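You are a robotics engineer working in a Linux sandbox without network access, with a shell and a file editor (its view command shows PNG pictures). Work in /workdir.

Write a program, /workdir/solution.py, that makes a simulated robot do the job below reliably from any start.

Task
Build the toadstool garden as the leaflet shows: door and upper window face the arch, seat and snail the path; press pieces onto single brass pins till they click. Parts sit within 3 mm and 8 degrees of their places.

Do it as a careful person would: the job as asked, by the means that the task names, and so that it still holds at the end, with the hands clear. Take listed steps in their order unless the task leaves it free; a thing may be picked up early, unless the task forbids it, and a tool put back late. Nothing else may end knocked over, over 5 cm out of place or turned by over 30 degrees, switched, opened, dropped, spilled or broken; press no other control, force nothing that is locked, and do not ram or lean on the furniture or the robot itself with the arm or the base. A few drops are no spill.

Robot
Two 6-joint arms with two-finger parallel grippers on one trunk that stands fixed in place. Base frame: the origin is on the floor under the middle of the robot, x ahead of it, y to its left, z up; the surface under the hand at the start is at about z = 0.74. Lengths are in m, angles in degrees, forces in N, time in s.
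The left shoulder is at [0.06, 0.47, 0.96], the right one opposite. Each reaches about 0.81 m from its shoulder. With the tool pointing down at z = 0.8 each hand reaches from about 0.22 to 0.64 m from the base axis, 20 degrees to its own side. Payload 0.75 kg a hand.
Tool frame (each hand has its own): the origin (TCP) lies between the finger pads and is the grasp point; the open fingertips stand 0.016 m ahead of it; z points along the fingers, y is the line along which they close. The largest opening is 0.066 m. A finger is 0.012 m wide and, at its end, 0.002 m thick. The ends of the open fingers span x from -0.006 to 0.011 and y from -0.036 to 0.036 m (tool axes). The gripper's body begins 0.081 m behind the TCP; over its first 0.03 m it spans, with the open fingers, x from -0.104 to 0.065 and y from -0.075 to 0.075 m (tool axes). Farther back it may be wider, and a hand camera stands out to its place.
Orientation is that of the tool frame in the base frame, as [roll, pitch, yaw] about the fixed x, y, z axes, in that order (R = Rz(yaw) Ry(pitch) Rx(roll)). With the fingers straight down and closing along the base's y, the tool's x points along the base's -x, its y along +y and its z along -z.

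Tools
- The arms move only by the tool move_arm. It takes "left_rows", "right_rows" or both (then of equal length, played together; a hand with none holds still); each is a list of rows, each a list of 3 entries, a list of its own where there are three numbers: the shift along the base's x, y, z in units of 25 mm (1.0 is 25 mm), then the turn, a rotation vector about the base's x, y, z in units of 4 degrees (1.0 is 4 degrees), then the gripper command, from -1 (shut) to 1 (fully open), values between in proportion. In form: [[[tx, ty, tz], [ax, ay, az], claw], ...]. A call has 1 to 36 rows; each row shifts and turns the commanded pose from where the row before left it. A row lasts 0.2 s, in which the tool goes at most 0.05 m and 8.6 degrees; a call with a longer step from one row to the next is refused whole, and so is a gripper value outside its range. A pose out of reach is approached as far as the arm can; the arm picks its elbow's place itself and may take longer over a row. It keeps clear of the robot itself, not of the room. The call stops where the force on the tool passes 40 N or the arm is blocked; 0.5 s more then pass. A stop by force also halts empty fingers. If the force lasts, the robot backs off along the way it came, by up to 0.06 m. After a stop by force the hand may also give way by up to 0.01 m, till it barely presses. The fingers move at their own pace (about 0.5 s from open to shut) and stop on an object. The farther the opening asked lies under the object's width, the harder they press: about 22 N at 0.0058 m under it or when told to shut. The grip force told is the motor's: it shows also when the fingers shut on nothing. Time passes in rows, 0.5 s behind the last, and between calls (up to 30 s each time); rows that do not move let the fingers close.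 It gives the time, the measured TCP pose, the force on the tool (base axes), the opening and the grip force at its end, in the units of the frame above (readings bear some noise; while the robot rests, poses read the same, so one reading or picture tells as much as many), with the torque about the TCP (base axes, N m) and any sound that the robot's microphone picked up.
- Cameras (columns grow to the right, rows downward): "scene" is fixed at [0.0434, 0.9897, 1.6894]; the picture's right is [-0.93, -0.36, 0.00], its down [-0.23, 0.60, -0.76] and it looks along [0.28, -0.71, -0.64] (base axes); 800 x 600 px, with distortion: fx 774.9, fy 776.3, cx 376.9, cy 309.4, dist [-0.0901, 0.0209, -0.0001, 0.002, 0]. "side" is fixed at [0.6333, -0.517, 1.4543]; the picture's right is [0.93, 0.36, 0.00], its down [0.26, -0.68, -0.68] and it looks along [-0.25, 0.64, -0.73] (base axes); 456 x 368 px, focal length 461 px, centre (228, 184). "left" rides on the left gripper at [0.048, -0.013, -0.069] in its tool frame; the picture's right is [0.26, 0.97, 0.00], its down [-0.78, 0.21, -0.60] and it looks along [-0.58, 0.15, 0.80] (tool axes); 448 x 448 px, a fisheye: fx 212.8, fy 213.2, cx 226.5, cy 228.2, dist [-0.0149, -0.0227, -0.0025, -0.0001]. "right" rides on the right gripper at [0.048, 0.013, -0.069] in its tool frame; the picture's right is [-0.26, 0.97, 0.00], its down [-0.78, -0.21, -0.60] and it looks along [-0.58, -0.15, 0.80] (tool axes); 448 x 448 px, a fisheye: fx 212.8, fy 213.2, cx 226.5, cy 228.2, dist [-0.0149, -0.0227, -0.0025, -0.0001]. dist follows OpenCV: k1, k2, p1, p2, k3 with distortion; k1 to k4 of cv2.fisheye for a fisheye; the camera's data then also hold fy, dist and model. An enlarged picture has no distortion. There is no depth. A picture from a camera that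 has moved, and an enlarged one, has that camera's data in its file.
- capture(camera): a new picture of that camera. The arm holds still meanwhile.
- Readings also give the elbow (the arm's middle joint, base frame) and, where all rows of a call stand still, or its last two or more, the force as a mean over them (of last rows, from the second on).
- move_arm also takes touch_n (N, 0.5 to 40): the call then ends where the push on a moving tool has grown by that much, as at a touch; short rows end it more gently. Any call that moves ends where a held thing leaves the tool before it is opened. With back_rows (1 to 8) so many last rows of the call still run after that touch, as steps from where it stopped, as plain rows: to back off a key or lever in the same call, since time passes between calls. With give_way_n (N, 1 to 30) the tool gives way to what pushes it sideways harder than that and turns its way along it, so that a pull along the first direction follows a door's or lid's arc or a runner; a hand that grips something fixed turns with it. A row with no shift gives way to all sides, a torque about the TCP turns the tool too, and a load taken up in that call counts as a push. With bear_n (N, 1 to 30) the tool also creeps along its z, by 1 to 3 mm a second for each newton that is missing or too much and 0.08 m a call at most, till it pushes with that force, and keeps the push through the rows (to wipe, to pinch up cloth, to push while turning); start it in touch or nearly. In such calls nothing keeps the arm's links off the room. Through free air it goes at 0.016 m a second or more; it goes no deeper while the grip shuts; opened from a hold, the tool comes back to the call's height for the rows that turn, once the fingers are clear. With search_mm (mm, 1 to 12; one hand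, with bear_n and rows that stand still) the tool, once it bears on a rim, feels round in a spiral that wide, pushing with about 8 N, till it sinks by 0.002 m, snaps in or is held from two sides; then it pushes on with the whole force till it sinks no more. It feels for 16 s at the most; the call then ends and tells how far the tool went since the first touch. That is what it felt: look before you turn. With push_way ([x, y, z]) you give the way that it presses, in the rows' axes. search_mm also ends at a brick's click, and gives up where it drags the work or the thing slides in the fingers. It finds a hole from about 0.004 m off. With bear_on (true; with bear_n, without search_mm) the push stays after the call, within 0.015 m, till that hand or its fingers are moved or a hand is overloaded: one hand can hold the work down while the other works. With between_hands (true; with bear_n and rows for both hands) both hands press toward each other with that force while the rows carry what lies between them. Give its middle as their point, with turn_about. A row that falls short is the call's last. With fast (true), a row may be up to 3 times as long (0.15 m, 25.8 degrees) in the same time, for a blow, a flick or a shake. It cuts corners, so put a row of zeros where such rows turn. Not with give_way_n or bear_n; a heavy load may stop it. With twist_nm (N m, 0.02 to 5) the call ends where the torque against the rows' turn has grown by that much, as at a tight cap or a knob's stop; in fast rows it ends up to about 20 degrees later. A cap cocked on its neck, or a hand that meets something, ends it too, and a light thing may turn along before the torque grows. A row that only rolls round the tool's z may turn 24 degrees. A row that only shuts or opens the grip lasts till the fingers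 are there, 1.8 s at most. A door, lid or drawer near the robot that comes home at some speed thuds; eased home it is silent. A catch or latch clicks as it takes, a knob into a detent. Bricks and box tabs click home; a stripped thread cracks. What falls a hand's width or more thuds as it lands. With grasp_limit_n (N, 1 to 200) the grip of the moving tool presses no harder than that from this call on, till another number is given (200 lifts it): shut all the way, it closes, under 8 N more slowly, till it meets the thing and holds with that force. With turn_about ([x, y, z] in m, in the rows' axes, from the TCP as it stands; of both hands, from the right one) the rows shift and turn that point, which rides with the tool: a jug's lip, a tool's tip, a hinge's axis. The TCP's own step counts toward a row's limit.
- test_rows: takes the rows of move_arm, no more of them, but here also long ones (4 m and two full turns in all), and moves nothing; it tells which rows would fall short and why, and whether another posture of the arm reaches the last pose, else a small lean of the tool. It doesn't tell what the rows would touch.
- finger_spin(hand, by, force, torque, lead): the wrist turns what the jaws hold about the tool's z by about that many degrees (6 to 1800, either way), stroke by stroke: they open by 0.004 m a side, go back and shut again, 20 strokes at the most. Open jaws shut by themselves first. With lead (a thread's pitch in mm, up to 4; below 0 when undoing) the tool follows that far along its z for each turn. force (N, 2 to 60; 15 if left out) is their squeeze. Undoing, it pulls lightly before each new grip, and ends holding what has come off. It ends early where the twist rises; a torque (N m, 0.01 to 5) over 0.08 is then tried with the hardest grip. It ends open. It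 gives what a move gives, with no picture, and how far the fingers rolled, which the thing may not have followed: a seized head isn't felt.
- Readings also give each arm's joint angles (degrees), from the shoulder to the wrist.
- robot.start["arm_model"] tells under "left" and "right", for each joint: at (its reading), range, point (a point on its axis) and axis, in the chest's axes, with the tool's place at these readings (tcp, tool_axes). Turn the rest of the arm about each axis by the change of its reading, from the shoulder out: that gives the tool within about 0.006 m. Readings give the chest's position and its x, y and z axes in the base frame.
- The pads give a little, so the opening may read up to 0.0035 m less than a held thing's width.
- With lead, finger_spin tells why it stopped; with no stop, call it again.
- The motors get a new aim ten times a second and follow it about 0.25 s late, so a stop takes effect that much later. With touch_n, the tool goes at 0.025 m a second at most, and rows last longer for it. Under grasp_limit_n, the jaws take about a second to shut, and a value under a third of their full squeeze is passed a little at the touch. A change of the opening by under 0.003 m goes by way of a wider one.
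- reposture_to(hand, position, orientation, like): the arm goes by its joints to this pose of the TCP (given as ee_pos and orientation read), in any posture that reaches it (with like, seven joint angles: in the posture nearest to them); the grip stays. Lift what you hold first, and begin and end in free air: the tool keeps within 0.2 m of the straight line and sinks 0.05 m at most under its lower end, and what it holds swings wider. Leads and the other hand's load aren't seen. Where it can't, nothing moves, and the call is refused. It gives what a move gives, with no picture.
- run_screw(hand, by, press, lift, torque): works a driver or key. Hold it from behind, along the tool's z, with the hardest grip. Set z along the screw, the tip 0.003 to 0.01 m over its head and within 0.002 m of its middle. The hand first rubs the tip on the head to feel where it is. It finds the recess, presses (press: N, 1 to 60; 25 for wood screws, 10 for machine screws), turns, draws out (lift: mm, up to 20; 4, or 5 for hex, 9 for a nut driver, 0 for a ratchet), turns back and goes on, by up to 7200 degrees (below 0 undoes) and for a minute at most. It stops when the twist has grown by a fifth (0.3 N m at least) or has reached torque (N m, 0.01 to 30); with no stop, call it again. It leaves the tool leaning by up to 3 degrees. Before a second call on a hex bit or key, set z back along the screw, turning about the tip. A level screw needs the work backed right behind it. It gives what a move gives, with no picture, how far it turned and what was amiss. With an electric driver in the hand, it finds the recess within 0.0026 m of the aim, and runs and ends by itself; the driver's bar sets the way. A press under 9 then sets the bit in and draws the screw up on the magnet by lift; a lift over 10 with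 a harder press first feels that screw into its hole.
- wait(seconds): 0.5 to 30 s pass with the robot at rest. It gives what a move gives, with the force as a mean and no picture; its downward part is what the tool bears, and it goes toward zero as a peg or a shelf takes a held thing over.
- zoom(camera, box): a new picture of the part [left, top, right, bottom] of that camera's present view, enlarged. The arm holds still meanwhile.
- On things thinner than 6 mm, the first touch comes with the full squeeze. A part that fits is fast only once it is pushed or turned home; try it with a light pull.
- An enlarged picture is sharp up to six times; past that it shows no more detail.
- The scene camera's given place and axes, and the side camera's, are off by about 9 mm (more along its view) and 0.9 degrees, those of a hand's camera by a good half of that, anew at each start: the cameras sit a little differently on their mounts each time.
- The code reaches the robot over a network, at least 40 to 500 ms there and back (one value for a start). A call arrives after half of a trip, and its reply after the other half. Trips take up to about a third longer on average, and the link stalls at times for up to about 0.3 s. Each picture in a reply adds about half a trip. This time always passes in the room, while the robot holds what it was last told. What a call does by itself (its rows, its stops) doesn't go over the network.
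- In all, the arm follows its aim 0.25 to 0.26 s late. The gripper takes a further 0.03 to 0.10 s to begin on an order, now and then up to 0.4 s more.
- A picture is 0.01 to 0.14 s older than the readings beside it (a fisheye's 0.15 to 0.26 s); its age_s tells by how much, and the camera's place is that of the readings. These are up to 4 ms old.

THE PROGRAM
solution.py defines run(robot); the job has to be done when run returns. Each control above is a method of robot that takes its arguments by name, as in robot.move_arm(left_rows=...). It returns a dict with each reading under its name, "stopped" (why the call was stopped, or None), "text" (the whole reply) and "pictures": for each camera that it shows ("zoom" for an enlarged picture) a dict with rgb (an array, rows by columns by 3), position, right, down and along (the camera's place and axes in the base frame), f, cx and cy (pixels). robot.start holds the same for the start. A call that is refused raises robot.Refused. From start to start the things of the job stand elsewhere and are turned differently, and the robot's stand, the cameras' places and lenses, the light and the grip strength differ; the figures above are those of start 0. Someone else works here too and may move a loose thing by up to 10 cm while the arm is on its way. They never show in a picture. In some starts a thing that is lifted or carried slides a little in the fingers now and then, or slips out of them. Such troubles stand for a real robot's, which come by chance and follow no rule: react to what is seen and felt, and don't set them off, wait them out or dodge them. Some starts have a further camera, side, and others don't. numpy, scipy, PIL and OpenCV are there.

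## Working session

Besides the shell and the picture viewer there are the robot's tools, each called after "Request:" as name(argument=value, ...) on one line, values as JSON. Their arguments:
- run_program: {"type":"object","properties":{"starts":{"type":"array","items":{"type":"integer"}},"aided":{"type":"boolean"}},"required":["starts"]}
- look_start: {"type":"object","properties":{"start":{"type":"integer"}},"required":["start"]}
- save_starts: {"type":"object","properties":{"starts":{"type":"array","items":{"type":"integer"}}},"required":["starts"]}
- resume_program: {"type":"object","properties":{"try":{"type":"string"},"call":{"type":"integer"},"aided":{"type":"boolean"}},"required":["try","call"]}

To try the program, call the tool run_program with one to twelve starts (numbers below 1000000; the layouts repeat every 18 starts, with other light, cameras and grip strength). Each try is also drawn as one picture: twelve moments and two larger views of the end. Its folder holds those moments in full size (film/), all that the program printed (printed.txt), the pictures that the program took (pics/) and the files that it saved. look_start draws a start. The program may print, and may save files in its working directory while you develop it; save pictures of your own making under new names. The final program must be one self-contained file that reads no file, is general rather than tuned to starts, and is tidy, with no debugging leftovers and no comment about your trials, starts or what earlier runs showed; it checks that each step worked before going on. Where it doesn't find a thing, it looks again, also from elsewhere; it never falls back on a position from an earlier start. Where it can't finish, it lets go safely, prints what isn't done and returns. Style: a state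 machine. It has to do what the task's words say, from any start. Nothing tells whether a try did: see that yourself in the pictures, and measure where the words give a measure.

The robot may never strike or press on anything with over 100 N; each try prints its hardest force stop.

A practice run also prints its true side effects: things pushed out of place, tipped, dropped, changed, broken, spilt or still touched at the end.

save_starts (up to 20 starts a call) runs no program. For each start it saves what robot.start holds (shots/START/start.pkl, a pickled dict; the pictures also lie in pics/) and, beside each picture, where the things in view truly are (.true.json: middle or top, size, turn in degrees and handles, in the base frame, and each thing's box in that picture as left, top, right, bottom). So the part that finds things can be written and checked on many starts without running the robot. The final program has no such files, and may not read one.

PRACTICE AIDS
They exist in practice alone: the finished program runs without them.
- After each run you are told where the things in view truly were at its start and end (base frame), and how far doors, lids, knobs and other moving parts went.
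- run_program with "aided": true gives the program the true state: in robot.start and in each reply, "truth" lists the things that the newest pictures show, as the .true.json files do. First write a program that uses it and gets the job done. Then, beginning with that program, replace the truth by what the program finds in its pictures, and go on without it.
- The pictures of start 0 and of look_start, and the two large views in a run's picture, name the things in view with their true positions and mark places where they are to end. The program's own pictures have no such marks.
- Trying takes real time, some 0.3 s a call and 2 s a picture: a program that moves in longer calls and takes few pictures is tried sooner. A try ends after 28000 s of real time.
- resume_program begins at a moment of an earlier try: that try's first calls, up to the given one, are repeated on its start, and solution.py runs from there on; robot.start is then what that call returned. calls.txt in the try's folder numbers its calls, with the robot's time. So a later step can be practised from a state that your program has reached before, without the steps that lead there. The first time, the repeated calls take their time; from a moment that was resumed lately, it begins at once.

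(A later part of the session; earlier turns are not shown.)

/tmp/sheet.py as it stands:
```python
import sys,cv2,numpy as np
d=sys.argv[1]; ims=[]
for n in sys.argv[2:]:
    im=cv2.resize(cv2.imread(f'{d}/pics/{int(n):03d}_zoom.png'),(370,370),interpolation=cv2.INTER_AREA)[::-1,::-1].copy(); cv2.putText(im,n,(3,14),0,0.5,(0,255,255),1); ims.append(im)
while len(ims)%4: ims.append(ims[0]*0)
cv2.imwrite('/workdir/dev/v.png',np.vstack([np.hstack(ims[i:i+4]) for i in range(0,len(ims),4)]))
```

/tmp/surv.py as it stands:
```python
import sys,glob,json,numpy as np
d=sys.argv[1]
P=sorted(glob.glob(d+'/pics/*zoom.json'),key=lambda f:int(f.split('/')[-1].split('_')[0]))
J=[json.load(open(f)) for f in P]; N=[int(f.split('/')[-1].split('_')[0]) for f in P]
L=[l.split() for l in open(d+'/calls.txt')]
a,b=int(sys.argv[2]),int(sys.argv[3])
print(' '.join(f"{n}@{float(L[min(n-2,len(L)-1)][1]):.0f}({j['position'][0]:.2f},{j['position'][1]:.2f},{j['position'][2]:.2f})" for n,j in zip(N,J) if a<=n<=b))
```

```bash
cd /workdir && sed -n 1800,2175p solution.py
```

```text
        if self.fruitless and self.begin(self.make_room({slot.kind for slot in due})):
            return self.approach
        if self.fruitless > len(SURVEY_TURNS):
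            return self.finish
        raise Trouble("no way was found to fetch the " + due[0].kind.name)

    def begin(self, move):
        """Makes a move the one under way, if it is possible."""
        if move.cost == math.inf:
            return False
        self.move, move.own = move, inv(self.base) @ move.place
        self.use(move.grasp.arm)
        return True

    def strays(self, slot):
        """The loose pieces that take up some of a slot's room."""
        room = KDTree(apply(self.base @ slot.place, slot.kind.skin[::4])[:, :2])
        return [piece for piece in self.loose
                if room.query(apply(piece.place, piece.kind.skin[::4])[:, :2])[0].min() < 2 * MM]

    def on_mat(self, place):
        return place[2, 3] < self.base[2, 3] - 2 * MM

    def plan(self, slots):
        """The best move straight to one of these slots, or to a spot from where it is easier."""
        strays = {slot: set(self.strays(slot)) for slot in slots}
        free = {piece: [slot for slot in slots if strays[slot] <= {piece}] for piece in self.loose}
        planners = [self.planner(piece) for piece in self.loose
                    if piece.kind is slots[0].kind and free[piece] and not piece.fallen]
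        move = cheapest(planner.direct(slot, self.base @ slot.place)
                        for planner in planners if planner.piece.turn_seen for slot in free[planner.piece])
        if move.cost > 9:
            for planner in planners:
                piece = planner.piece
                detour = planner.detour(self.base @ free[piece][0].place,
                                        lambda place: piece.turn_seen or place[0, 1] > 0.85)
                if detour.cost + 5 + 2 * piece.detours ** 2 < move.cost:
                    move = detour
        return move

    def fetch_early(self):
        """A move that brings out a piece which the growing garden would cut off before its turn comes."""
        for piece in (piece for piece in self.loose if not piece.within_reach and not piece.fallen):
            last = max(index for index, slot in enumerate(LEAFLET) if slot.kind is piece.kind)
            garden = [Piece(slot.kind, self.base @ slot.place) for slot in LEAFLET[:last]]
            waiting = [other for other in self.loose if any(slot.kind is other.kind for slot in LEAFLET[last:])]
            later = cheapest(self.planner(piece, garden + waiting).picks)
            piece.within_reach = later.cost < 15 or piece.detours > 1
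            if not piece.within_reach:
                picks = [pick for pick in self.planner(piece).picks if pick.cost + 5 < later.cost]
                planner = self.planner(piece, garden + self.loose, picks)
                move = planner.detour(self.base @ LEAFLET[last].place, self.on_mat)
                if move.cost < math.inf:
                    return move
        return Move()

    def make_room(self, kinds):
        """A move that takes a neighbour away from a piece of these kinds."""
        for piece in (piece for piece in self.loose if piece.kind in kinds):
            def distance(place):
                return norm(place[:2, 3] - piece.place[:2, 3])
            for other in sorted(self.loose, key=lambda other: distance(other.place)):
                if other is not piece and distance(other.place) < 0.15 and other.detours < 2:
                    move = self.planner(other).detour(wanted=lambda place: distance(place) > 0.17)
                    if move.cost < math.inf:
                        return move
        return Move()

    def approach(self):
        """Takes a close look at the piece from just above it."""
        arm, piece, stance = self.arm, self.move.piece, self.move.grasp.before
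        self.go(raised(piece.place @ stance.tool, self.headroom(piece.place)), stance.opening(PICK_MARGIN))
        picture = arm.snap(piece.core, 22 * DEG)
        rough, others = sweep([picture], piece.kind.shape, [piece.place], 6 * MM), self.neighbours(piece.place)
        fit = fit_shape([picture], piece.kind.shape, rough, unmoved(piece.kind, rough), (8, 4, 2, 2), others)
        fit = reconsider(picture, piece.kind, fit, others)
        if fit.support < 0.4:
            self.loose.remove(piece)
            raise Trouble("the " + piece.kind.name + " is not where it was")
        change, piece.place = gap(piece.place, fit.place), fit.place
        return self.pick if norm(change[:2]) < 4 * MM and abs(change[5]) < 8 * DEG else self.choose

    def headroom(self, place):
        """How far the hand has to rise from its grasp to clear the piece."""
        top = apply(place, self.move.piece.kind.skin)[:, 2].max()
        return top - apply(place, self.move.grasp.spot)[2] + 0.024

    def pick(self):
        arm, piece, grasp = self.arm, self.move.piece, self.move.grasp
        tool = piece.place @ grasp.before.tool
        if not arm.descend(tool, PAD, 1.2 * MM):
            raise Trouble("the hand does not get down to the " + piece.kind.name)
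        arm.set_fingers(0)
        for _ in range(3):
            if arm.opening + MM - grasp.width > 2 * MM:     # caught askew: each new squeeze turns it further
                arm.set_fingers(min(arm.opening + 5 * MM, FULL_OPENING))
                arm.set_fingers(0)
        if abs(arm.opening + MM - grasp.width) > 3 * MM:
            arm.set_fingers(grasp.before.opening(PICK_MARGIN))
            raise Trouble("the fingers missed the " + piece.kind.name)
        self.held = inv(arm.tool) @ tool @ inv(grasp.after.tool)
        self.held[1, 3] -= apply(self.held, grasp.spot)[1]
        self.loose.remove(piece)
        piece.place = self.move.place
        self.tries = self.replans = self.fruitless = 0
        arm.clicked = False
        arm.slide(raised(arm.tool, 0.012))
        return self.carry

    def holding(self, place, height=0.0):
        """The tool's pose that holds the piece at some height over a place."""
        return raised(place, height) @ inv(self.held)

    def height(self):
        """How high the held piece is over its place."""
        return (self.arm.tool @ self.held)[2, 3] - self.move.place[2, 3]

    def carry(self):
        """Brings the piece over its place, clear of everything there."""
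        move, self.planned = self.move, self.holding(self.move.place)
        points = apply(self.planned, self.hand_and_load())
        self.go(self.holding(move.place, max(self.room().lift_needed(points), move.piece.kind.depth + 0.014)))
        self.take_aim((1.5, 0.4, 1.5, 2, 3, 3))
        if not self.as_planned():
            return self.replan
        return self.insert if move.slot else self.set_down

    def take_aim(self, spread):
        """One picture tells how the piece lies in the fingers and where its place is."""
        arm, move, kind = self.arm, self.move, self.move.piece.kind
        if arm.opening < EMPTY:
            raise Trouble("the " + kind.name + " has slipped out")
        place = arm.tool @ self.held
        picture = arm.snap(apply(place, (0, 0, max(0.75 * kind.height - 0.02, 0))), 28 * DEG)
        others = self.neighbours(place)
        fit = fit_held(picture, kind, arm.tool, place, spread, others)
        if fit.support < 0.75:
            slipped = find_slipped(picture, kind, arm.tool, self.held, others)
            fit = slipped if slipped.support > fit.support + 0.1 else fit
        if fit.support > 0.25:
            self.held = inv(arm.tool) @ fit.place
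        if move.slot and not (self.find_place(picture) and fit.support > 0.25) and self.height() > kind.depth:
            raise Trouble("the " + kind.name + " or its place cannot be made out")
        if not kind.period:
            turn = upright(0, 0, 0, yaw_of(inv(move.place) @ self.planned @ self.held))
            move.place, move.own = move.place @ turn, move.own @ turn

    def as_planned(self):
        """Whether the hand will end in much the pose that was chosen for it."""
        change = gap(self.planned, self.holding(self.move.place))
        return norm(change[:3]) < 6 * MM and norm(change[3:]) < 6 * DEG

    def find_place(self, picture):
        """Corrects the piece's place by the lawn, and by the part of the house that it goes onto, if they show."""
        move, under = self.move, UNDER.get(self.move.slot)
        base = self.lawn.locate(picture, self.base, ON_TABLE)
        if base is None:
            base = self.lawn.locate(self.arm.snap(self.base[:3, 3], 30 * DEG), self.base, ON_TABLE)
        seen = base is not None
        if seen:
            self.base = upright(*base[:2, 3], self.base[2, 3], yaw_of(base))
        place = (base if seen else self.base) @ move.own
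        if under:
            expected = place @ inv(move.own) @ self.built[under]
            hiding = [(move.piece.kind.shape, place if self.held is None else self.arm.tool @ self.held)]
            fit = fit_shape([picture], under.kind.shape, expected, STACKED, (8, 4, 2, 2), hiding)
            if fit.support > 0.55:
                seen, place[:3, 3] = True, apply(fit.place @ inv(expected), place[:3, 3])
        if seen:
            move.place = upright(*place[:3, 3], yaw_of(place))
        return seen

    def insert(self):
        """Lowers the piece onto its pins, or lifts it for another try if it stays on top of them."""
        arm, move, depth = self.arm, self.move, self.move.piece.kind.depth
        arm.slide(self.holding(move.place, depth + 0.011))
        self.take_aim((1, 0.3, 1, 1, 2, 1))
        if not self.as_planned():
            return self.replan
        foot = self.held[:3, 3]
        place = pose(PROBES[self.tries]) @ move.place
        arm.descend(self.holding(place, depth + 0.5 * MM), foot, 0.5 * MM)
        for height in np.array([depth - MM, depth - 2.5 * MM, depth - 4.5 * MM, MM]):
            guided = self.height() < depth - 3 * MM
            arm.steer(raised(arm.tool, height - self.height()) if guided else self.holding(place, height), foot, True)
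            if self.height() > height + 2 * MM:
                break
        for force in (2, 4, 6):
            if self.height() > depth - 3 * MM:
                arm.press(foot, force)
        return self.press if self.height() < depth - 3 * MM else self.retry

    def press(self):
        """Presses the piece home, till it clicks if it goes onto a single brass pin; not hard if it slides aside."""
        arm, kind, foot = self.arm, self.move.piece.kind, self.held[:3, 3]
        for force in (4, 7, 10, 14, 18) if kind.clicks else (2, 4, 7, 10):
            aside = norm(arm.miss(self.holding(self.move.place), foot)[:2])
            if arm.clicked or (force > 7 and aside > 2.5 * MM):
                break
            arm.press(foot, force)
            if not kind.clicks and self.height() < 1.2 * MM:
                break
        arm.ease()
        if not arm.clicked:
            self.take_aim((1, 0.3, 1, 1, 3, 1))
        if not (arm.clicked if kind.clicks else self.height() < kind.depth / 2):
            return self.retry
        return self.centre if self.move.slot in HOUSE[:-1] else self.release

    def centre(self):
        """Shifts a part of the house within its play, so that the house stands straight over the ring."""
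        arm, foot, middle = self.arm, self.held[:3, 3], apply(self.base, self.move.own[:3, 3])
        for _ in range(4):
            miss = (middle - apply(arm.tool, foot)) * (1, 1, 0)
            if norm(miss) < 0.7 * MM:
                break
            arm.steer(pose(miss) @ arm.tool, foot, touching=True)
        return self.release

    def retry(self):
        """Lifts the piece off its pins for another try."""
        self.tries += 1
        self.arm.ease()
        self.arm.slide(raised(self.arm.tool, self.move.piece.kind.depth + 0.016 - self.height()), 3 * MM)
        if self.tries == len(PROBES):
            raise Trouble("the " + self.move.piece.kind.name + " does not go into its place")
        return self.insert if self.as_planned() else self.replan

    def set_down(self):
        """Puts the piece on a free spot; one that hangs askew is rocked till it rests."""
        arm, move, foot = self.arm, self.move, self.held[:3, 3]
        arm.slide(self.holding(move.place, 0.012))
        arm.descend(self.holding(move.place, 1.5 * MM), foot, 1.5 * MM)
        stood = rocked(move.piece.kind, move.place)
        start, pads = self.holding(move.place, -1.2 * MM), apply(inv(self.held), PAD)
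        way = apply(stood, pads) - apply(move.place, pads)
        for share in np.linspace(0, 1, int(norm(way) / (3 * MM)) + 1):
            arm.steer(pose(share * way) @ start, PAD, touching=True)
        arm.ease()
        move.place = pose(np.r_[(arm.tool[:2, 3] - start[:2, 3] - way[:2]), 0]) @ stood
        return self.release

    def release(self):
        """Opens the fingers as wide as there is room for and draws them straight up."""
        arm, move, room = self.arm, self.move, self.room()
        openings = [move.grasp.after.opening(margin) for margin in (7 * MM, 4.5 * MM, DROP_MARGIN)]
        self.held, move.piece.place = None, move.place
        move.piece.detours += 1
        self.loose.append(move.piece)
        arm.set_fingers(next((opening for opening in openings
                              if room.crowding(apply(arm.tool, hand_points(opening))) < 3), openings[-1]))
        top = arm.within_reach(raised(arm.tool, self.headroom(move.place)))
        arm.slide(top)
        if move.slot:
            return self.check
        return self.survey if self.stale or not (move.piece.turn_seen or move.piece.fallen) else self.choose

    def check(self):
        """Makes sure that the piece has stayed in its place. One on two pins is seen from its side for that."""
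        arm, move, kind = self.arm, self.move, self.move.piece.kind
        middle, picture = apply(move.place, kind.core * 0.7), None
        if kind in OBLONG:
            turn = wrap(yaw_of(move.place) + math.pi / 2 - arm.bearing(middle), math.pi) / DEG
            picture = self.look(middle, 0.17, 22, np.clip(turn, -55, 55), slant=30)
        picture = picture or arm.snap(middle, 26 * DEG)
        self.find_place(picture)
        freedom, others = SEATED * (1, 1, 1, 1, 1, 1 if kind.period else 0.001), self.neighbours(move.place)
        fit = max((fit_shape([picture], kind.shape, move.place @ upright(0, 0, 0, turn), freedom, (12, 6, 3, 2), others)
                   for turn in (0, math.pi)[:1 + (kind in REVERSIBLE)]), key=lambda fit: fit.support)
        fit = reconsider(picture, kind, fit, others)
        if kind in OBLONG:
            cocked = find_cocked(picture, kind, move.place, others)
            fit = cocked if cocked.support > fit.support + 0.1 else fit
        off = min((gap(place, fit.place) for place in alike(kind, move.place)), key=norm)
        seen_home = fit.support > 0.25 and max(norm(off[:2]), off[2]) < 3 * MM and norm(off[3:]) < 6 * DEG
        if not (arm.clicked if kind.clicks else seen_home):
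            move.piece.place = fit.place
            raise Trouble("the " + kind.name + " has not stayed in its place")
        return self.check_facing if kind in STOREYS else self.tick_off

    def check_facing(self):
        """Looks at a storey from as near the arch's side as the arm gets, for its door and windows."""
        piece = self.move.piece
        turn = wrap(yaw_of(piece.place) + math.pi / 2 - self.arm.bearing(piece.core)) / DEG
        picture = self.look(piece.core, 0.2, 18, np.clip(turn, -100, 100), slant=42)
        _, found, missed = match_marks([picture] if picture else [], piece.kind, piece.place)
        scores = found - 0.6 * missed
        if scores[range(-2, 3)].max() < 0.85 * scores.max() - 2:
            piece.turn_seen = False
            raise Trouble("the " + piece.kind.name + " does not face the arch")
        return self.tick_off

    def tick_off(self):
        self.loose.remove(self.move.piece)
        self.built[self.move.slot] = self.move.own
        return self.choose

    # ---- states: troubles and the end

    def after(self, trouble):
        """The state that follows a trouble."""
        print("trouble:", trouble)
        self.troubles += 1
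        self.stale = True
        if self.troubles > MOST_TROUBLES + 6:
            return self.report
        if self.held is not None and self.arm.opening > EMPTY and self.troubles < MOST_TROUBLES + 3:
            return self.put_aside
        return self.let_go

    def let_go(self):
        """Opens shut fingers, after lowering what they hold as far as it safely goes."""
        arm, points, self.held = self.arm, self.hand_and_load(), None
        if arm.claw == claw_for(0) and arm.opening > EMPTY:
            arm.slide(raised(arm.tool, min(self.room().lift_needed(apply(arm.tool, points)) - PASSING_HEIGHT, 0)))
            arm.set_fingers(min(arm.opening + 2 * PICK_MARGIN, FULL_OPENING))
        if self.troubles > MOST_TROUBLES:
            return self.finish
        return self.survey if self.calibrated else self.start

    def holder(self, held):
        """A planner for the piece in the hand, if it lay there like this."""
        grasp = self.move.grasp
        return self.planner(self.move.piece, picks=[Move(0, replace(grasp, after=grasp.after.shifted(inv(held))))])

    def replan(self):
        """The piece has shifted in the fingers, or the base has moved: looks for a new way into the slot."""
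        slot = self.move.slot
        self.replans += 1
        if self.replans > 4:
            raise Trouble("the " + self.move.piece.kind.name + " does not stay put in the fingers")
        move = self.holder(self.held).direct(slot, self.base @ slot.place) if slot else Move()
        return self.carry if move.cost < 20 and self.begin(move) else self.put_aside

    def put_aside(self):
        """Finds a spot to stand the piece on, as nearly upright as the hand can hold it."""
        kind = self.move.piece.kind
        up = self.held[:3, :3] @ kind.posture_near(self.move.piece.place)[2, :3]
        askew = math.atan2(-up[0], -up[2]) - self.move.grasp.after.tilt
        for share in np.linspace(0, 1, 5):
            held = swung(self.held, -share * askew)
            move = self.holder(held).detour()
            if move.cost < math.inf:
                level = apply(move.place, kind.skin)[:, 2].min()
                move.place = kind.resting(move.place @ inv(held) @ self.held, level)
                self.begin(move)
                return self.carry
        print("no spot was found for the", kind.name)
        return self.let_go

    def inspect(self):
        """Makes sure from two sides that every piece is still in its place."""
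        middle = apply(self.base, (0, 0, 0.04))
        pictures = list(filter(None, (self.look(middle, 0.33, 26, turn, slant=40) for turn in (-30, 50))))
        self.relocate_base(pictures)
        if slot := self.vacated(pictures):
            raise Trouble("the " + slot.kind.name + " has left its place")
        return self.finish

    def finish(self):
        self.go(self.arm.parked)
        return self.report

    def report(self):
        missing = [slot.kind.name for slot in LEAFLET if slot not in self.built]
        print("not in place: " + ", ".join(missing) if missing else "the garden is built")


def run(robot):
    job = Job(robot)
    state = job.start
    while state:
        try:
            state = state()
        except (Trouble, robot.Refused, ValueError, cv2.error) as trouble:
            state = job.after(trouble)
```

```bash
cd /workdir && python /tmp/sheet.py runs/043_start175 959 971 974 976 && python - <<'E'
import cv2
im=cv2.imread('/workdir/dev/v.png'); print(im.shape)
E
```

```text
(370, 1480, 3)
```

View /workdir/dev/v.png

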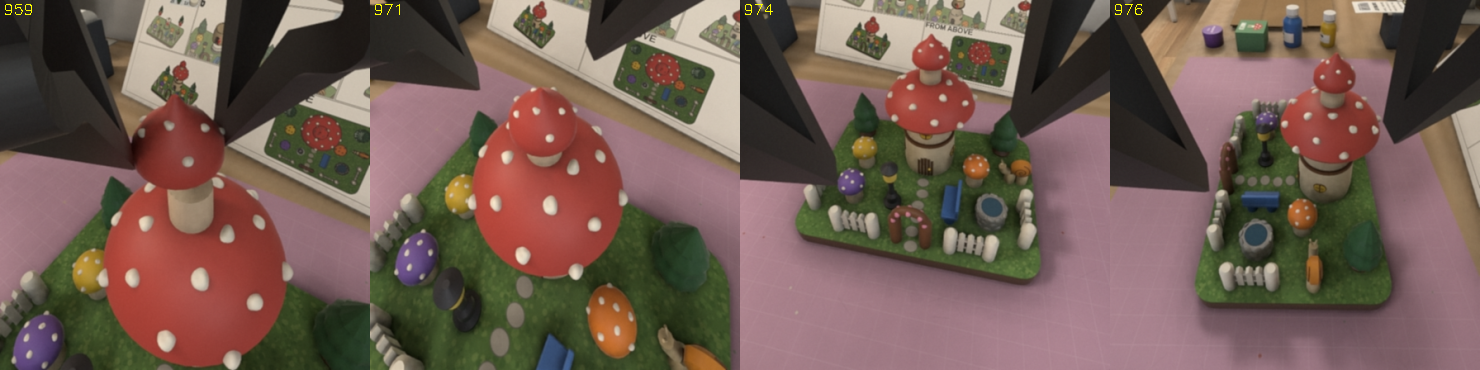

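```bash
cd /workdir; find . -iname "*leaf*" | head; ls runs | head -8
```

```text
./dev/leaf_full.png
./runs/002_start4/leaf.png
002_start4
003_start0
004_start0
004_start10
005_start18
005_start19
005_start20
005_start21
```

Request:
run_program(starts=[179,180,181,182,183,184,185,186,187])

```text
start 179: the program ran to its end; ended at 1221 s after 824 calls; force stops 0; side effects: none; picture: runs/044_start179/film.png
truly, at the start (base frame, m): garden base middle [0.482, 0.112, 0.753], turned -90.0 degrees; picket fence middle [0.391, -0.103, 0.755], turned -113.0 degrees; picket fence middle [0.616, -0.095, 0.755], turned -97.0 degrees; picket fence middle [0.626, 0.116, 0.755], turned -68.0 degrees; picket fence middle [0.562, -0.123, 0.755], turned 97.0 degrees; rose arch middle [0.506, -0.078, 0.768], turned -65.0 degrees; blue garden seat middle [0.348, 0.0, 0.755], turned -141.0 degrees; orange snail middle [0.671, -0.144, 0.756], turned -138.0 degrees; battery tea light middle [0.331, 0.066, 0.757], turned -99.0 degrees; lower cottage storey middle [0.43, 0.329, 0.763], turned -69.0 degrees; upper cottage storey middle [0.319, 0.264, 0.767], turned 168.0 degrees; red cottage roof middle [0.59, 0.333, 0.771], turned -90.0 degrees; stone well middle [0.455, -0.063, 0.75], turned 134.0 degrees; tiny yellow toadstool middle [0.309, -0.06, 0.758], turned -6.0 degrees; tiny purple toadstool middle [0.344, 0.13, 0.758], turned -17.0 degrees; tiny orange toadstool middle [0.274, 0.11, 0.758], turned 15.0 degrees
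truly, at the end (base frame, m): garden base middle [0.482, 0.112, 0.753], turned -90.0 degrees; picket fence middle [0.445, 0.006, 0.773], turned 180.0 degrees; picket fence middle [0.446, 0.218, 0.773], turned -1.0 degrees; picket fence middle [0.411, 0.167, 0.773], turned -91.0 degrees; picket fence middle [0.411, 0.057, 0.773], turned 90.0 degrees; rose arch middle [0.411, 0.112, 0.786], turned -91.0 degrees; blue garden seat middle [0.448, 0.079, 0.773], turned 179.0 degrees; orange snail middle [0.498, 0.015, 0.774], turned -90.0 degrees; battery tea light middle [0.513, 0.112, 0.775], turned -41.0 degrees; lower cottage storey middle [0.515, 0.112, 0.781], turned -90.0 degrees; upper cottage storey middle [0.514, 0.111, 0.824], turned -90.0 degrees; red cottage roof middle [0.514, 0.111, 0.872], turned -120.0 degrees; stone well middle [0.448, 0.039, 0.768], turned 176.0 degrees; tiny yellow toadstool middle [0.492, 0.184, 0.776], turned 73.0 degrees; tiny purple toadstool middle [0.446, 0.182, 0.776], turned -49.0 degrees; tiny orange toadstool middle [0.49, 0.057, 0.776], turned 149.0 degrees
the garden is built

start 180: the program ran to its end; ended at 1424 s after 960 calls; force stops 0; side effects: none; picture: runs/044_start180/film.png
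truly, at the start (base frame, m): garden base middle [0.483, 0.11, 0.753], turned -89.0 degrees; picket fence middle [0.615, 0.215, 0.755], turned -56.0 degrees; picket fence middle [0.584, -0.132, 0.755], turned 158.0 degrees; picket fence middle [0.453, -0.077, 0.755], turned 178.0 degrees; picket fence middle [0.448, -0.121, 0.755], turned -8.0 degrees; rose arch middle [0.514, -0.063, 0.768], turned -60.0 degrees; blue garden seat middle [0.572, -0.052, 0.755], turned 84.0 degrees; orange snail middle [0.338, 0.153, 0.756], turned 91.0 degrees; battery tea light middle [0.309, 0.095, 0.757], turned -41.0 degrees; lower cottage storey middle [0.397, 0.291, 0.763], turned 96.0 degrees; upper cottage storey middle [0.486, 0.342, 0.767], turned -116.0 degrees; red cottage roof middle [0.608, 0.333, 0.771], turned 93.0 degrees; stone well middle [0.646, -0.138, 0.75], turned -21.0 degrees; tiny yellow toadstool middle [0.359, 0.001, 0.758], turned -83.0 degrees; tiny purple toadstool middle [0.3, -0.093, 0.758], turned -153.0 degrees; tiny orange toadstool middle [0.309, 0.033, 0.758], turned 163.0 degrees
truly, at the end (base frame, m): garden base middle [0.483, 0.111, 0.753], turned -89.0 degrees; picket fence middle [0.411, 0.165, 0.773], turned -89.0 degrees; picket fence middle [0.446, 0.217, 0.773], turned 1.0 degrees; picket fence middle [0.413, 0.055, 0.773], turned -89.0 degrees; picket fence middle [0.448, 0.004, 0.773], turned 1.0 degrees; rose arch middle [0.412, 0.11, 0.786], turned -90.0 degrees; blue garden seat middle [0.45, 0.078, 0.773], turned -179.0 degrees; orange snail middle [0.501, 0.014, 0.774], turned -89.0 degrees; battery tea light middle [0.515, 0.112, 0.775], turned -70.0 degrees; lower cottage storey middle [0.515, 0.111, 0.781], turned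 -91.0 degrees; upper cottage storey middle [0.515, 0.111, 0.824], turned -90.0 degrees; red cottage roof middle [0.514, 0.111, 0.872], turned 64.0 degrees; stone well middle [0.45, 0.037, 0.768], turned 40.0 degrees; tiny yellow toadstool middle [0.492, 0.183, 0.776], turned 8.0 degrees; tiny purple toadstool middle [0.446, 0.18, 0.776], turned 167.0 degrees; tiny orange toadstool middle [0.492, 0.056, 0.776], turned -105.0 degrees
trouble: the views of the lawn do not agree
trouble: the views of the lawn do not agree
trouble: the arm was stopped: stopped in row 9 (left hand): the held thing left the tool; the commanded pose is now the measured one
the garden is built

start 181: the program ran to its end; ended at 1131 s after 803 calls; force stops 0; side effects: none; picture: runs/044_start181/film.png
truly, at the start (base frame, m): garden base middle [0.482, 0.062, 0.753], turned -90.0 degrees; picket fence middle [0.612, -0.186, 0.755], turned 32.0 degrees; picket fence middle [0.368, -0.159, 0.755], turned 65.0 degrees; picket fence middle [0.321, 0.099, 0.755], turned 147.0 degrees; picket fence middle [0.491, -0.184, 0.755], turned -113.0 degrees; rose arch middle [0.522, -0.113, 0.768], turned -78.0 degrees; blue garden seat middle [0.636, -0.059, 0.755], turned 136.0 degrees; orange snail middle [0.626, -0.006, 0.756], turned 87.0 degrees; battery tea light middle [0.282, 0.33, 0.757], turned 86.0 degrees; lower cottage storey middle [0.351, 0.264, 0.763], turned 9.0 degrees; upper cottage storey middle [0.468, 0.259, 0.767], turned -89.0 degrees; red cottage roof middle [0.595, 0.271, 0.771], turned -101.0 degrees; stone well middle [0.294, -0.187, 0.75], turned 145.0 degrees; tiny yellow toadstool middle [0.423, -0.139, 0.758], turned -74.0 degrees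; tiny purple toadstool middle [0.337, -0.013, 0.758], turned 152.0 degrees; tiny orange toadstool middle [0.36, -0.084, 0.758], turned -124.0 degrees
truly, at the end (base frame, m): garden base middle [0.482, 0.062, 0.753], turned -90.0 degrees; picket fence middle [0.41, 0.007, 0.773], turned 91.0 degrees; picket fence middle [0.445, -0.043, 0.773], turned 0.0 degrees; picket fence middle [0.445, 0.169, 0.773], turned 180.0 degrees; picket fence middle [0.411, 0.117, 0.773], turned -91.0 degrees; rose arch middle [0.411, 0.062, 0.786], turned -90.0 degrees; blue garden seat middle [0.448, 0.03, 0.773], turned 180.0 degrees; orange snail middle [0.498, -0.034, 0.774], turned -90.0 degrees; battery tea light middle [0.514, 0.062, 0.775], turned -65.0 degrees; lower cottage storey middle [0.513, 0.063, 0.781], turned -89.0 degrees; upper cottage storey middle [0.513, 0.064, 0.824], turned -90.0 degrees; red cottage roof middle [0.512, 0.063, 0.872], turned -149.0 degrees; stone well middle [0.448, -0.011, 0.768], turned 118.0 degrees; tiny yellow toadstool middle [0.491, 0.134, 0.776], turned -147.0 degrees; tiny purple toadstool middle [0.445, 0.132, 0.776], turned 100.0 degrees; tiny orange toadstool middle [0.49, 0.007, 0.776], turned -105.0 degrees
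the garden is built

start 182: the program ran to its end; ended at 1181 s after 859 calls; force stops 0; side effects: none; picture: runs/044_start182/film.png
truly, at the start (base frame, m): garden base middle [0.487, 0.069, 0.753], turned -87.0 degrees; picket fence middle [0.611, -0.115, 0.755], turned 32.0 degrees; picket fence middle [0.692, -0.188, 0.755], turned -119.0 degrees; picket fence middle [0.418, -0.118, 0.755], turned 102.0 degrees; picket fence middle [0.509, -0.144, 0.755], turned 151.0 degrees; rose arch middle [0.62, -0.005, 0.768], turned -72.0 degrees; blue garden seat middle [0.602, -0.176, 0.755], turned -98.0 degrees; orange snail middle [0.27, 0.028, 0.756], turned -107.0 degrees; battery tea light middle [0.321, -0.079, 0.757], turned 168.0 degrees; lower cottage storey middle [0.404, 0.257, 0.763], turned -78.0 degrees; upper cottage storey middle [0.485, 0.292, 0.767], turned -110.0 degrees; red cottage roof middle [0.582, 0.262, 0.771], turned -90.0 degrees; stone well middle [0.429, -0.211, 0.75], turned -57.0 degrees; tiny yellow toadstool middle [0.344, 0.134, 0.758], turned 47.0 degrees; tiny purple toadstool middle [0.494, -0.196, 0.758], turned -137.0 degrees; tiny orange toadstool middle [0.347, -0.005, 0.758], turned 41.0 degrees
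truly, at the end (base frame, m): garden base middle [0.486, 0.069, 0.753], turned -87.0 degrees; picket fence middle [0.413, 0.12, 0.773], turned 93.0 degrees; picket fence middle [0.445, 0.173, 0.773], turned 3.0 degrees; picket fence middle [0.418, 0.011, 0.773], turned 92.0 degrees; picket fence middle [0.455, -0.039, 0.773], turned -177.0 degrees; rose arch middle [0.415, 0.065, 0.786], turned 93.0 degrees; blue garden seat middle [0.455, 0.035, 0.773], turned -178.0 degrees; orange snail middle [0.508, -0.027, 0.774], turned -89.0 degrees; battery tea light middle [0.519, 0.071, 0.775], turned -172.0 degrees; lower cottage storey middle [0.517, 0.071, 0.781], turned -87.0 degrees; upper cottage storey middle [0.517, 0.07, 0.824], turned -87.0 degrees; red cottage roof middle [0.517, 0.07, 0.872], turned -117.0 degrees; stone well middle [0.456, -0.005, 0.768], turned -43.0 degrees; tiny yellow toadstool middle [0.493, 0.141, 0.776], turned 61.0 degrees; tiny purple toadstool middle [0.447, 0.137, 0.776], turned 178.0 degrees; tiny orange toadstool middle [0.497, 0.014, 0.776], turned 71.0 degrees
trouble: the seat is not where it was
the garden is built

start 183: the program ran to its end; ended at 979 s after 778 calls; force stops 0; side effects: none; picture: runs/044_start183/film.png
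truly, at the start (base frame, m): garden base middle [0.458, 0.012, 0.753], turned -86.0 degrees; picket fence middle [0.588, -0.269, 0.755], turned 100.0 degrees; picket fence middle [0.602, 0.122, 0.755], turned 141.0 degrees; picket fence middle [0.313, -0.248, 0.755], turned -156.0 degrees; picket fence middle [0.318, -0.087, 0.755], turned -3.0 degrees; rose arch middle [0.601, -0.041, 0.768], turned -72.0 degrees; blue garden seat middle [0.332, -0.145, 0.755], turned 89.0 degrees; orange snail middle [0.629, -0.127, 0.756], turned -64.0 degrees; battery tea light middle [0.326, 0.19, 0.757], turned -97.0 degrees; lower cottage storey middle [0.402, 0.21, 0.763], turned -63.0 degrees; upper cottage storey middle [0.486, 0.228, 0.767], turned -114.0 degrees; red cottage roof middle [0.592, 0.248, 0.771], turned -87.0 degrees; stone well middle [0.624, -0.188, 0.75], turned -104.0 degrees; tiny yellow toadstool middle [0.388, -0.204, 0.758], turned 134.0 degrees; tiny purple toadstool middle [0.315, -0.199, 0.758], turned 122.0 degrees; tiny orange toadstool middle [0.458, -0.198, 0.758], turned -121.0 degrees
truly, at the end (base frame, m): garden base middle [0.458, 0.012, 0.753], turned -86.0 degrees; picket fence middle [0.415, 0.116, 0.773], turned -176.0 degrees; picket fence middle [0.383, 0.062, 0.773], turned 94.0 degrees; picket fence middle [0.391, -0.047, 0.773], turned -88.0 degrees; picket fence middle [0.428, -0.096, 0.773], turned 5.0 degrees; rose arch middle [0.387, 0.007, 0.786], turned -87.0 degrees; blue garden seat middle [0.427, -0.023, 0.773], turned -176.0 degrees; orange snail middle [0.481, -0.083, 0.774], turned -87.0 degrees; battery tea light middle [0.49, 0.013, 0.775], turned 8.0 degrees; lower cottage storey middle [0.49, 0.014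, 0.781], turned -86.0 degrees; upper cottage storey middle [0.49, 0.014, 0.824], turned -86.0 degrees; red cottage roof middle [0.49, 0.015, 0.872], turned -80.0 degrees; stone well middle [0.429, -0.063, 0.768], turned -49.0 degrees; tiny yellow toadstool middle [0.463, 0.084, 0.776], turned 174.0 degrees; tiny purple toadstool middle [0.417, 0.08, 0.776], turned 105.0 degrees; tiny orange toadstool middle [0.469, -0.042, 0.776], turned -157.0 degrees
the garden is built

start 184: the program ran to its end; ended at 1281 s after 881 calls; force stops 0; side effects: none; picture: runs/044_start184/film.png
truly, at the start (base frame, m): garden base middle [0.476, 0.07, 0.753], turned 89.0 degrees; picket fence middle [0.632, -0.169, 0.755], turned 120.0 degrees; picket fence middle [0.547, -0.189, 0.755], turned -136.0 degrees; picket fence middle [0.631, 0.144, 0.755], turned 12.0 degrees; picket fence middle [0.371, -0.105, 0.755], turned -93.0 degrees; rose arch middle [0.503, -0.121, 0.768], turned -113.0 degrees; blue garden seat middle [0.405, -0.182, 0.755], turned 36.0 degrees; orange snail middle [0.657, -0.077, 0.756], turned 75.0 degrees; battery tea light middle [0.272, 0.097, 0.757], turned -102.0 degrees; lower cottage storey middle [0.406, 0.245, 0.763], turned -80.0 degrees; upper cottage storey middle [0.498, 0.301, 0.767], turned -131.0 degrees; red cottage roof middle [0.618, 0.28, 0.771], turned -73.0 degrees; stone well middle [0.434, -0.133, 0.75], turned -102.0 degrees; tiny yellow toadstool middle [0.352, 0.058, 0.758], turned -104.0 degrees; tiny purple toadstool middle [0.297, -0.146, 0.758], turned -131.0 degrees; tiny orange toadstool middle [0.3, 0.191, 0.758], turned -56.0 degrees
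truly, at the end (base frame, m): garden base middle [0.476, 0.07, 0.753], turned 89.0 degrees; picket fence middle [0.547, 0.014, 0.773], turned 89.0 degrees; picket fence middle [0.511, -0.037, 0.773], turned 179.0 degrees; picket fence middle [0.548, 0.123, 0.773], turned -91.0 degrees; picket fence middle [0.513, 0.175, 0.773], turned 0.0 degrees; rose arch middle [0.547, 0.069, 0.786], turned -91.0 degrees; blue garden seat middle [0.51, 0.102, 0.773], turned -2.0 degrees; orange snail middle [0.46, 0.166, 0.774], turned 89.0 degrees; battery tea light middle [0.444, 0.07, 0.775], turned 49.0 degrees; lower cottage storey middle [0.41, 0.155, 0.781], turned -176.0 degrees; upper cottage storey middle [0.498, 0.301, 0.767], turned -131.0 degrees; red cottage roof middle [0.618, 0.28, 0.771], turned -73.0 degrees; stone well middle [0.511, 0.142, 0.768], turned -106.0 degrees; tiny yellow toadstool middle [0.465, -0.002, 0.776], turned -119.0 degrees; tiny purple toadstool middle [0.511, -0.001, 0.776], turned 179.0 degrees; tiny orange toadstool middle [0.469, 0.125, 0.776], turned 6.0 degrees
trouble: the arm was stopped: stopped in row 24 (left hand): the held thing left the tool; the commanded pose is now the measured one
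trouble: the lower storey is not where it was
trouble: the lower storey is not where it was
trouble: the arm is at the end of its reach
not in place: lower storey, upper storey, roof, small cap

start 185: the program ran to its end; ended at 1003 s after 743 calls; force stops 0; side effects: none; picture: runs/044_start185/film.png
truly, at the start (base frame, m): garden base middle [0.487, -0.077, 0.753], turned -178.0 degrees; picket fence middle [0.709, -0.314, 0.755], turned -129.0 degrees; picket fence middle [0.656, -0.23, 0.755], turned 94.0 degrees; picket fence middle [0.426, -0.268, 0.755], turned 76.0 degrees; picket fence middle [0.479, -0.243, 0.755], turned -115.0 degrees; rose arch middle [0.597, -0.28, 0.768], turned -84.0 degrees; blue garden seat middle [0.49, -0.341, 0.755], turned -51.0 degrees; orange snail middle [0.574, -0.218, 0.756], turned -92.0 degrees; battery tea light middle [0.318, 0.142, 0.757], turned -91.0 degrees; lower cottage storey middle [0.394, 0.066, 0.763], turned -76.0 degrees; upper cottage storey middle [0.425, 0.158, 0.767], turned -101.0 degrees; red cottage roof middle [0.618, 0.077, 0.771], turned -92.0 degrees; stone well middle [0.283, -0.262, 0.75], turned -46.0 degrees; tiny yellow toadstool middle [0.288, -0.315, 0.758], turned 20.0 degrees; tiny purple toadstool middle [0.337, -0.356, 0.758], turned -176.0 degrees; tiny orange toadstool middle [0.574, -0.338, 0.758], turned 130.0 degrees
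truly, at the end (base frame, m): garden base middle [0.486, -0.078, 0.753], turned -178.0 degrees; picket fence middle [0.539, -0.005, 0.773], turned -178.0 degrees; picket fence middle [0.591, -0.038, 0.773], turned 92.0 degrees; picket fence middle [0.429, -0.008, 0.773], turned 1.0 degrees; picket fence middle [0.379, -0.046, 0.773], turned -89.0 degrees; rose arch middle [0.484, -0.007, 0.786], turned -178.0 degrees; blue garden seat middle [0.452, -0.046, 0.773], turned 92.0 degrees; orange snail middle [0.39, -0.098, 0.774], turned -178.0 degrees; battery tea light middle [0.488, -0.11, 0.775], turned -97.0 degrees; lower cottage storey middle [0.487, -0.109, 0.781], turned -179.0 degrees; upper cottage storey middle [0.487, -0.109, 0.824], turned -178.0 degrees; red cottage roof middle [0.487, -0.11, 0.872], turned -88.0 degrees; stone well middle [0.412, -0.046, 0.768], turned -164.0 degrees; tiny yellow toadstool middle [0.559, -0.085, 0.776], turned -31.0 degrees; tiny purple toadstool middle [0.555, -0.039, 0.776], turned -138.0 degrees; tiny orange toadstool middle [0.432, -0.088, 0.776], turned 158.0 degrees
the garden is built

start 186: the program ran to its end; ended at 1260 s after 897 calls; force stops 0; side effects: none; picture: runs/044_start186/film.png
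truly, at the start (base frame, m): garden base middle [0.482, 0.062, 0.753], turned -90.0 degrees; picket fence middle [0.336, -0.148, 0.755], turned -14.0 degrees; picket fence middle [0.403, -0.161, 0.755], turned 48.0 degrees; picket fence middle [0.64, 0.05, 0.755], turned -79.0 degrees; picket fence middle [0.355, 0.013, 0.755], turned 127.0 degrees; rose arch middle [0.487, -0.122, 0.768], turned -84.0 degrees; blue garden seat middle [0.498, -0.191, 0.755], turned 101.0 degrees; orange snail middle [0.366, 0.075, 0.756], turned -85.0 degrees; battery tea light middle [0.416, 0.321, 0.757], turned -167.0 degrees; lower cottage storey middle [0.383, 0.245, 0.763], turned -58.0 degrees; upper cottage storey middle [0.512, 0.319, 0.767], turned -101.0 degrees; red cottage roof middle [0.621, 0.26, 0.771], turned -177.0 degrees; stone well middle [0.372, -0.097, 0.75], turned -59.0 degrees; tiny yellow toadstool middle [0.611, -0.158, 0.758], turned 107.0 degrees; tiny purple toadstool middle [0.661, -0.195, 0.758], turned -87.0 degrees; tiny orange toadstool middle [0.64, -0.044, 0.758], turned -56.0 degrees
truly, at the end (base frame, m): garden base middle [0.482, 0.062, 0.753], turned -90.0 degrees; picket fence middle [0.411, 0.117, 0.773], turned -90.0 degrees; picket fence middle [0.446, -0.044, 0.773], turned 0.0 degrees; picket fence middle [0.446, 0.168, 0.773], turned 0.0 degrees; picket fence middle [0.411, 0.008, 0.773], turned 90.0 degrees; rose arch middle [0.411, 0.062, 0.786], turned -90.0 degrees; blue garden seat middle [0.448, 0.029, 0.773], turned -180.0 degrees; orange snail middle [0.499, -0.034, 0.774], turned -89.0 degrees; battery tea light middle [0.513, 0.063, 0.775], turned 84.0 degrees; lower cottage storey middle [0.514, 0.063, 0.781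], turned -89.0 degrees; upper cottage storey middle [0.514, 0.064, 0.824], turned -88.0 degrees; red cottage roof middle [0.513, 0.064, 0.872], turned 170.0 degrees; stone well middle [0.448, -0.011, 0.768], turned 2.0 degrees; tiny yellow toadstool middle [0.491, 0.134, 0.776], turned 145.0 degrees; tiny purple toadstool middle [0.445, 0.132, 0.776], turned -85.0 degrees; tiny orange toadstool middle [0.49, 0.007, 0.776], turned 3.0 degrees
trouble: the lower storey is not where it was
the garden is built

start 187: the program ran to its end; ended at 1225 s after 811 calls; force stops 0; side effects: none; picture: runs/044_start187/film.png
truly, at the start (base frame, m): garden base middle [0.482, 0.012, 0.753], turned -90.0 degrees; picket fence middle [0.605, -0.178, 0.755], turned -84.0 degrees; picket fence middle [0.467, -0.247, 0.755], turned 20.0 degrees; picket fence middle [0.605, -0.087, 0.755], turned 75.0 degrees; picket fence middle [0.306, -0.216, 0.755], turned 129.0 degrees; rose arch middle [0.53, -0.147, 0.768], turned -81.0 degrees; blue garden seat middle [0.549, -0.281, 0.755], turned -93.0 degrees; orange snail middle [0.426, -0.14, 0.756], turned -137.0 degrees; battery tea light middle [0.49, 0.208, 0.757], turned 59.0 degrees; lower cottage storey middle [0.344, 0.015, 0.763], turned 16.0 degrees; upper cottage storey middle [0.365, 0.211, 0.767], turned 139.0 degrees; red cottage roof middle [0.603, 0.258, 0.771], turned 4.0 degrees; stone well middle [0.391, -0.205, 0.75], turned -54.0 degrees; tiny yellow toadstool middle [0.344, -0.08, 0.758], turned -179.0 degrees; tiny purple toadstool middle [0.544, -0.223, 0.758], turned -116.0 degrees; tiny orange toadstool middle [0.607, 0.025, 0.758], turned 13.0 degrees
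truly, at the end (base frame, m): garden base middle [0.481, 0.012, 0.753], turned -90.0 degrees; picket fence middle [0.445, 0.118, 0.773], turned 1.0 degrees; picket fence middle [0.446, -0.095, 0.773], turned 0.0 degrees; picket fence middle [0.41, 0.066, 0.773], turned 90.0 degrees; picket fence middle [0.411, -0.043, 0.773], turned 90.0 degrees; rose arch middle [0.411, 0.012, 0.786], turned -91.0 degrees; blue garden seat middle [0.448, -0.021, 0.773], turned -180.0 degrees; orange snail middle [0.499, -0.085, 0.774], turned -90.0 degrees; battery tea light middle [0.513, 0.012, 0.775], turned 70.0 degrees; lower cottage storey middle [0.512, 0.013, 0.781], turned -90.0 degrees; upper cottage storey middle [0.512, 0.013, 0.824], turned -89.0 degrees; red cottage roof middle [0.512, 0.014, 0.872], turned -41.0 degrees; stone well middle [0.448, -0.061, 0.768], turned -10.0 degrees; tiny yellow toadstool middle [0.491, 0.084, 0.776], turned -108.0 degrees; tiny purple toadstool middle [0.445, 0.082, 0.776], turned -90.0 degrees; tiny orange toadstool middle [0.49, -0.043, 0.776], turned -24.0 degrees
trouble: the orange toadstool is not where it was
the garden is built
```

```bash
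cd /workdir; wc -l runs/044_start184/calls.txt; tail -150 runs/044_start184/calls.txt | cut -c1-110 | awk 'NR%1==0' | head -0; python /tmp/surv.py runs/044_start184 640 1000 | awk '{print}' | cut -c1-100 | head -40; sed -n 1,3p runs/044_start184/calls.txt
```

```text
881 runs/044_start184/calls.txt
640@844(0.40,-0.03,0.86) 652@855(0.41,-0.04,0.87) 657@862(0.31,0.09,0.87) 668@871(0.40,0.09,0.90) 67
1 1.7 s reposture_to
2 3.3 s reposture_to
3 7.1 s move_arm
```

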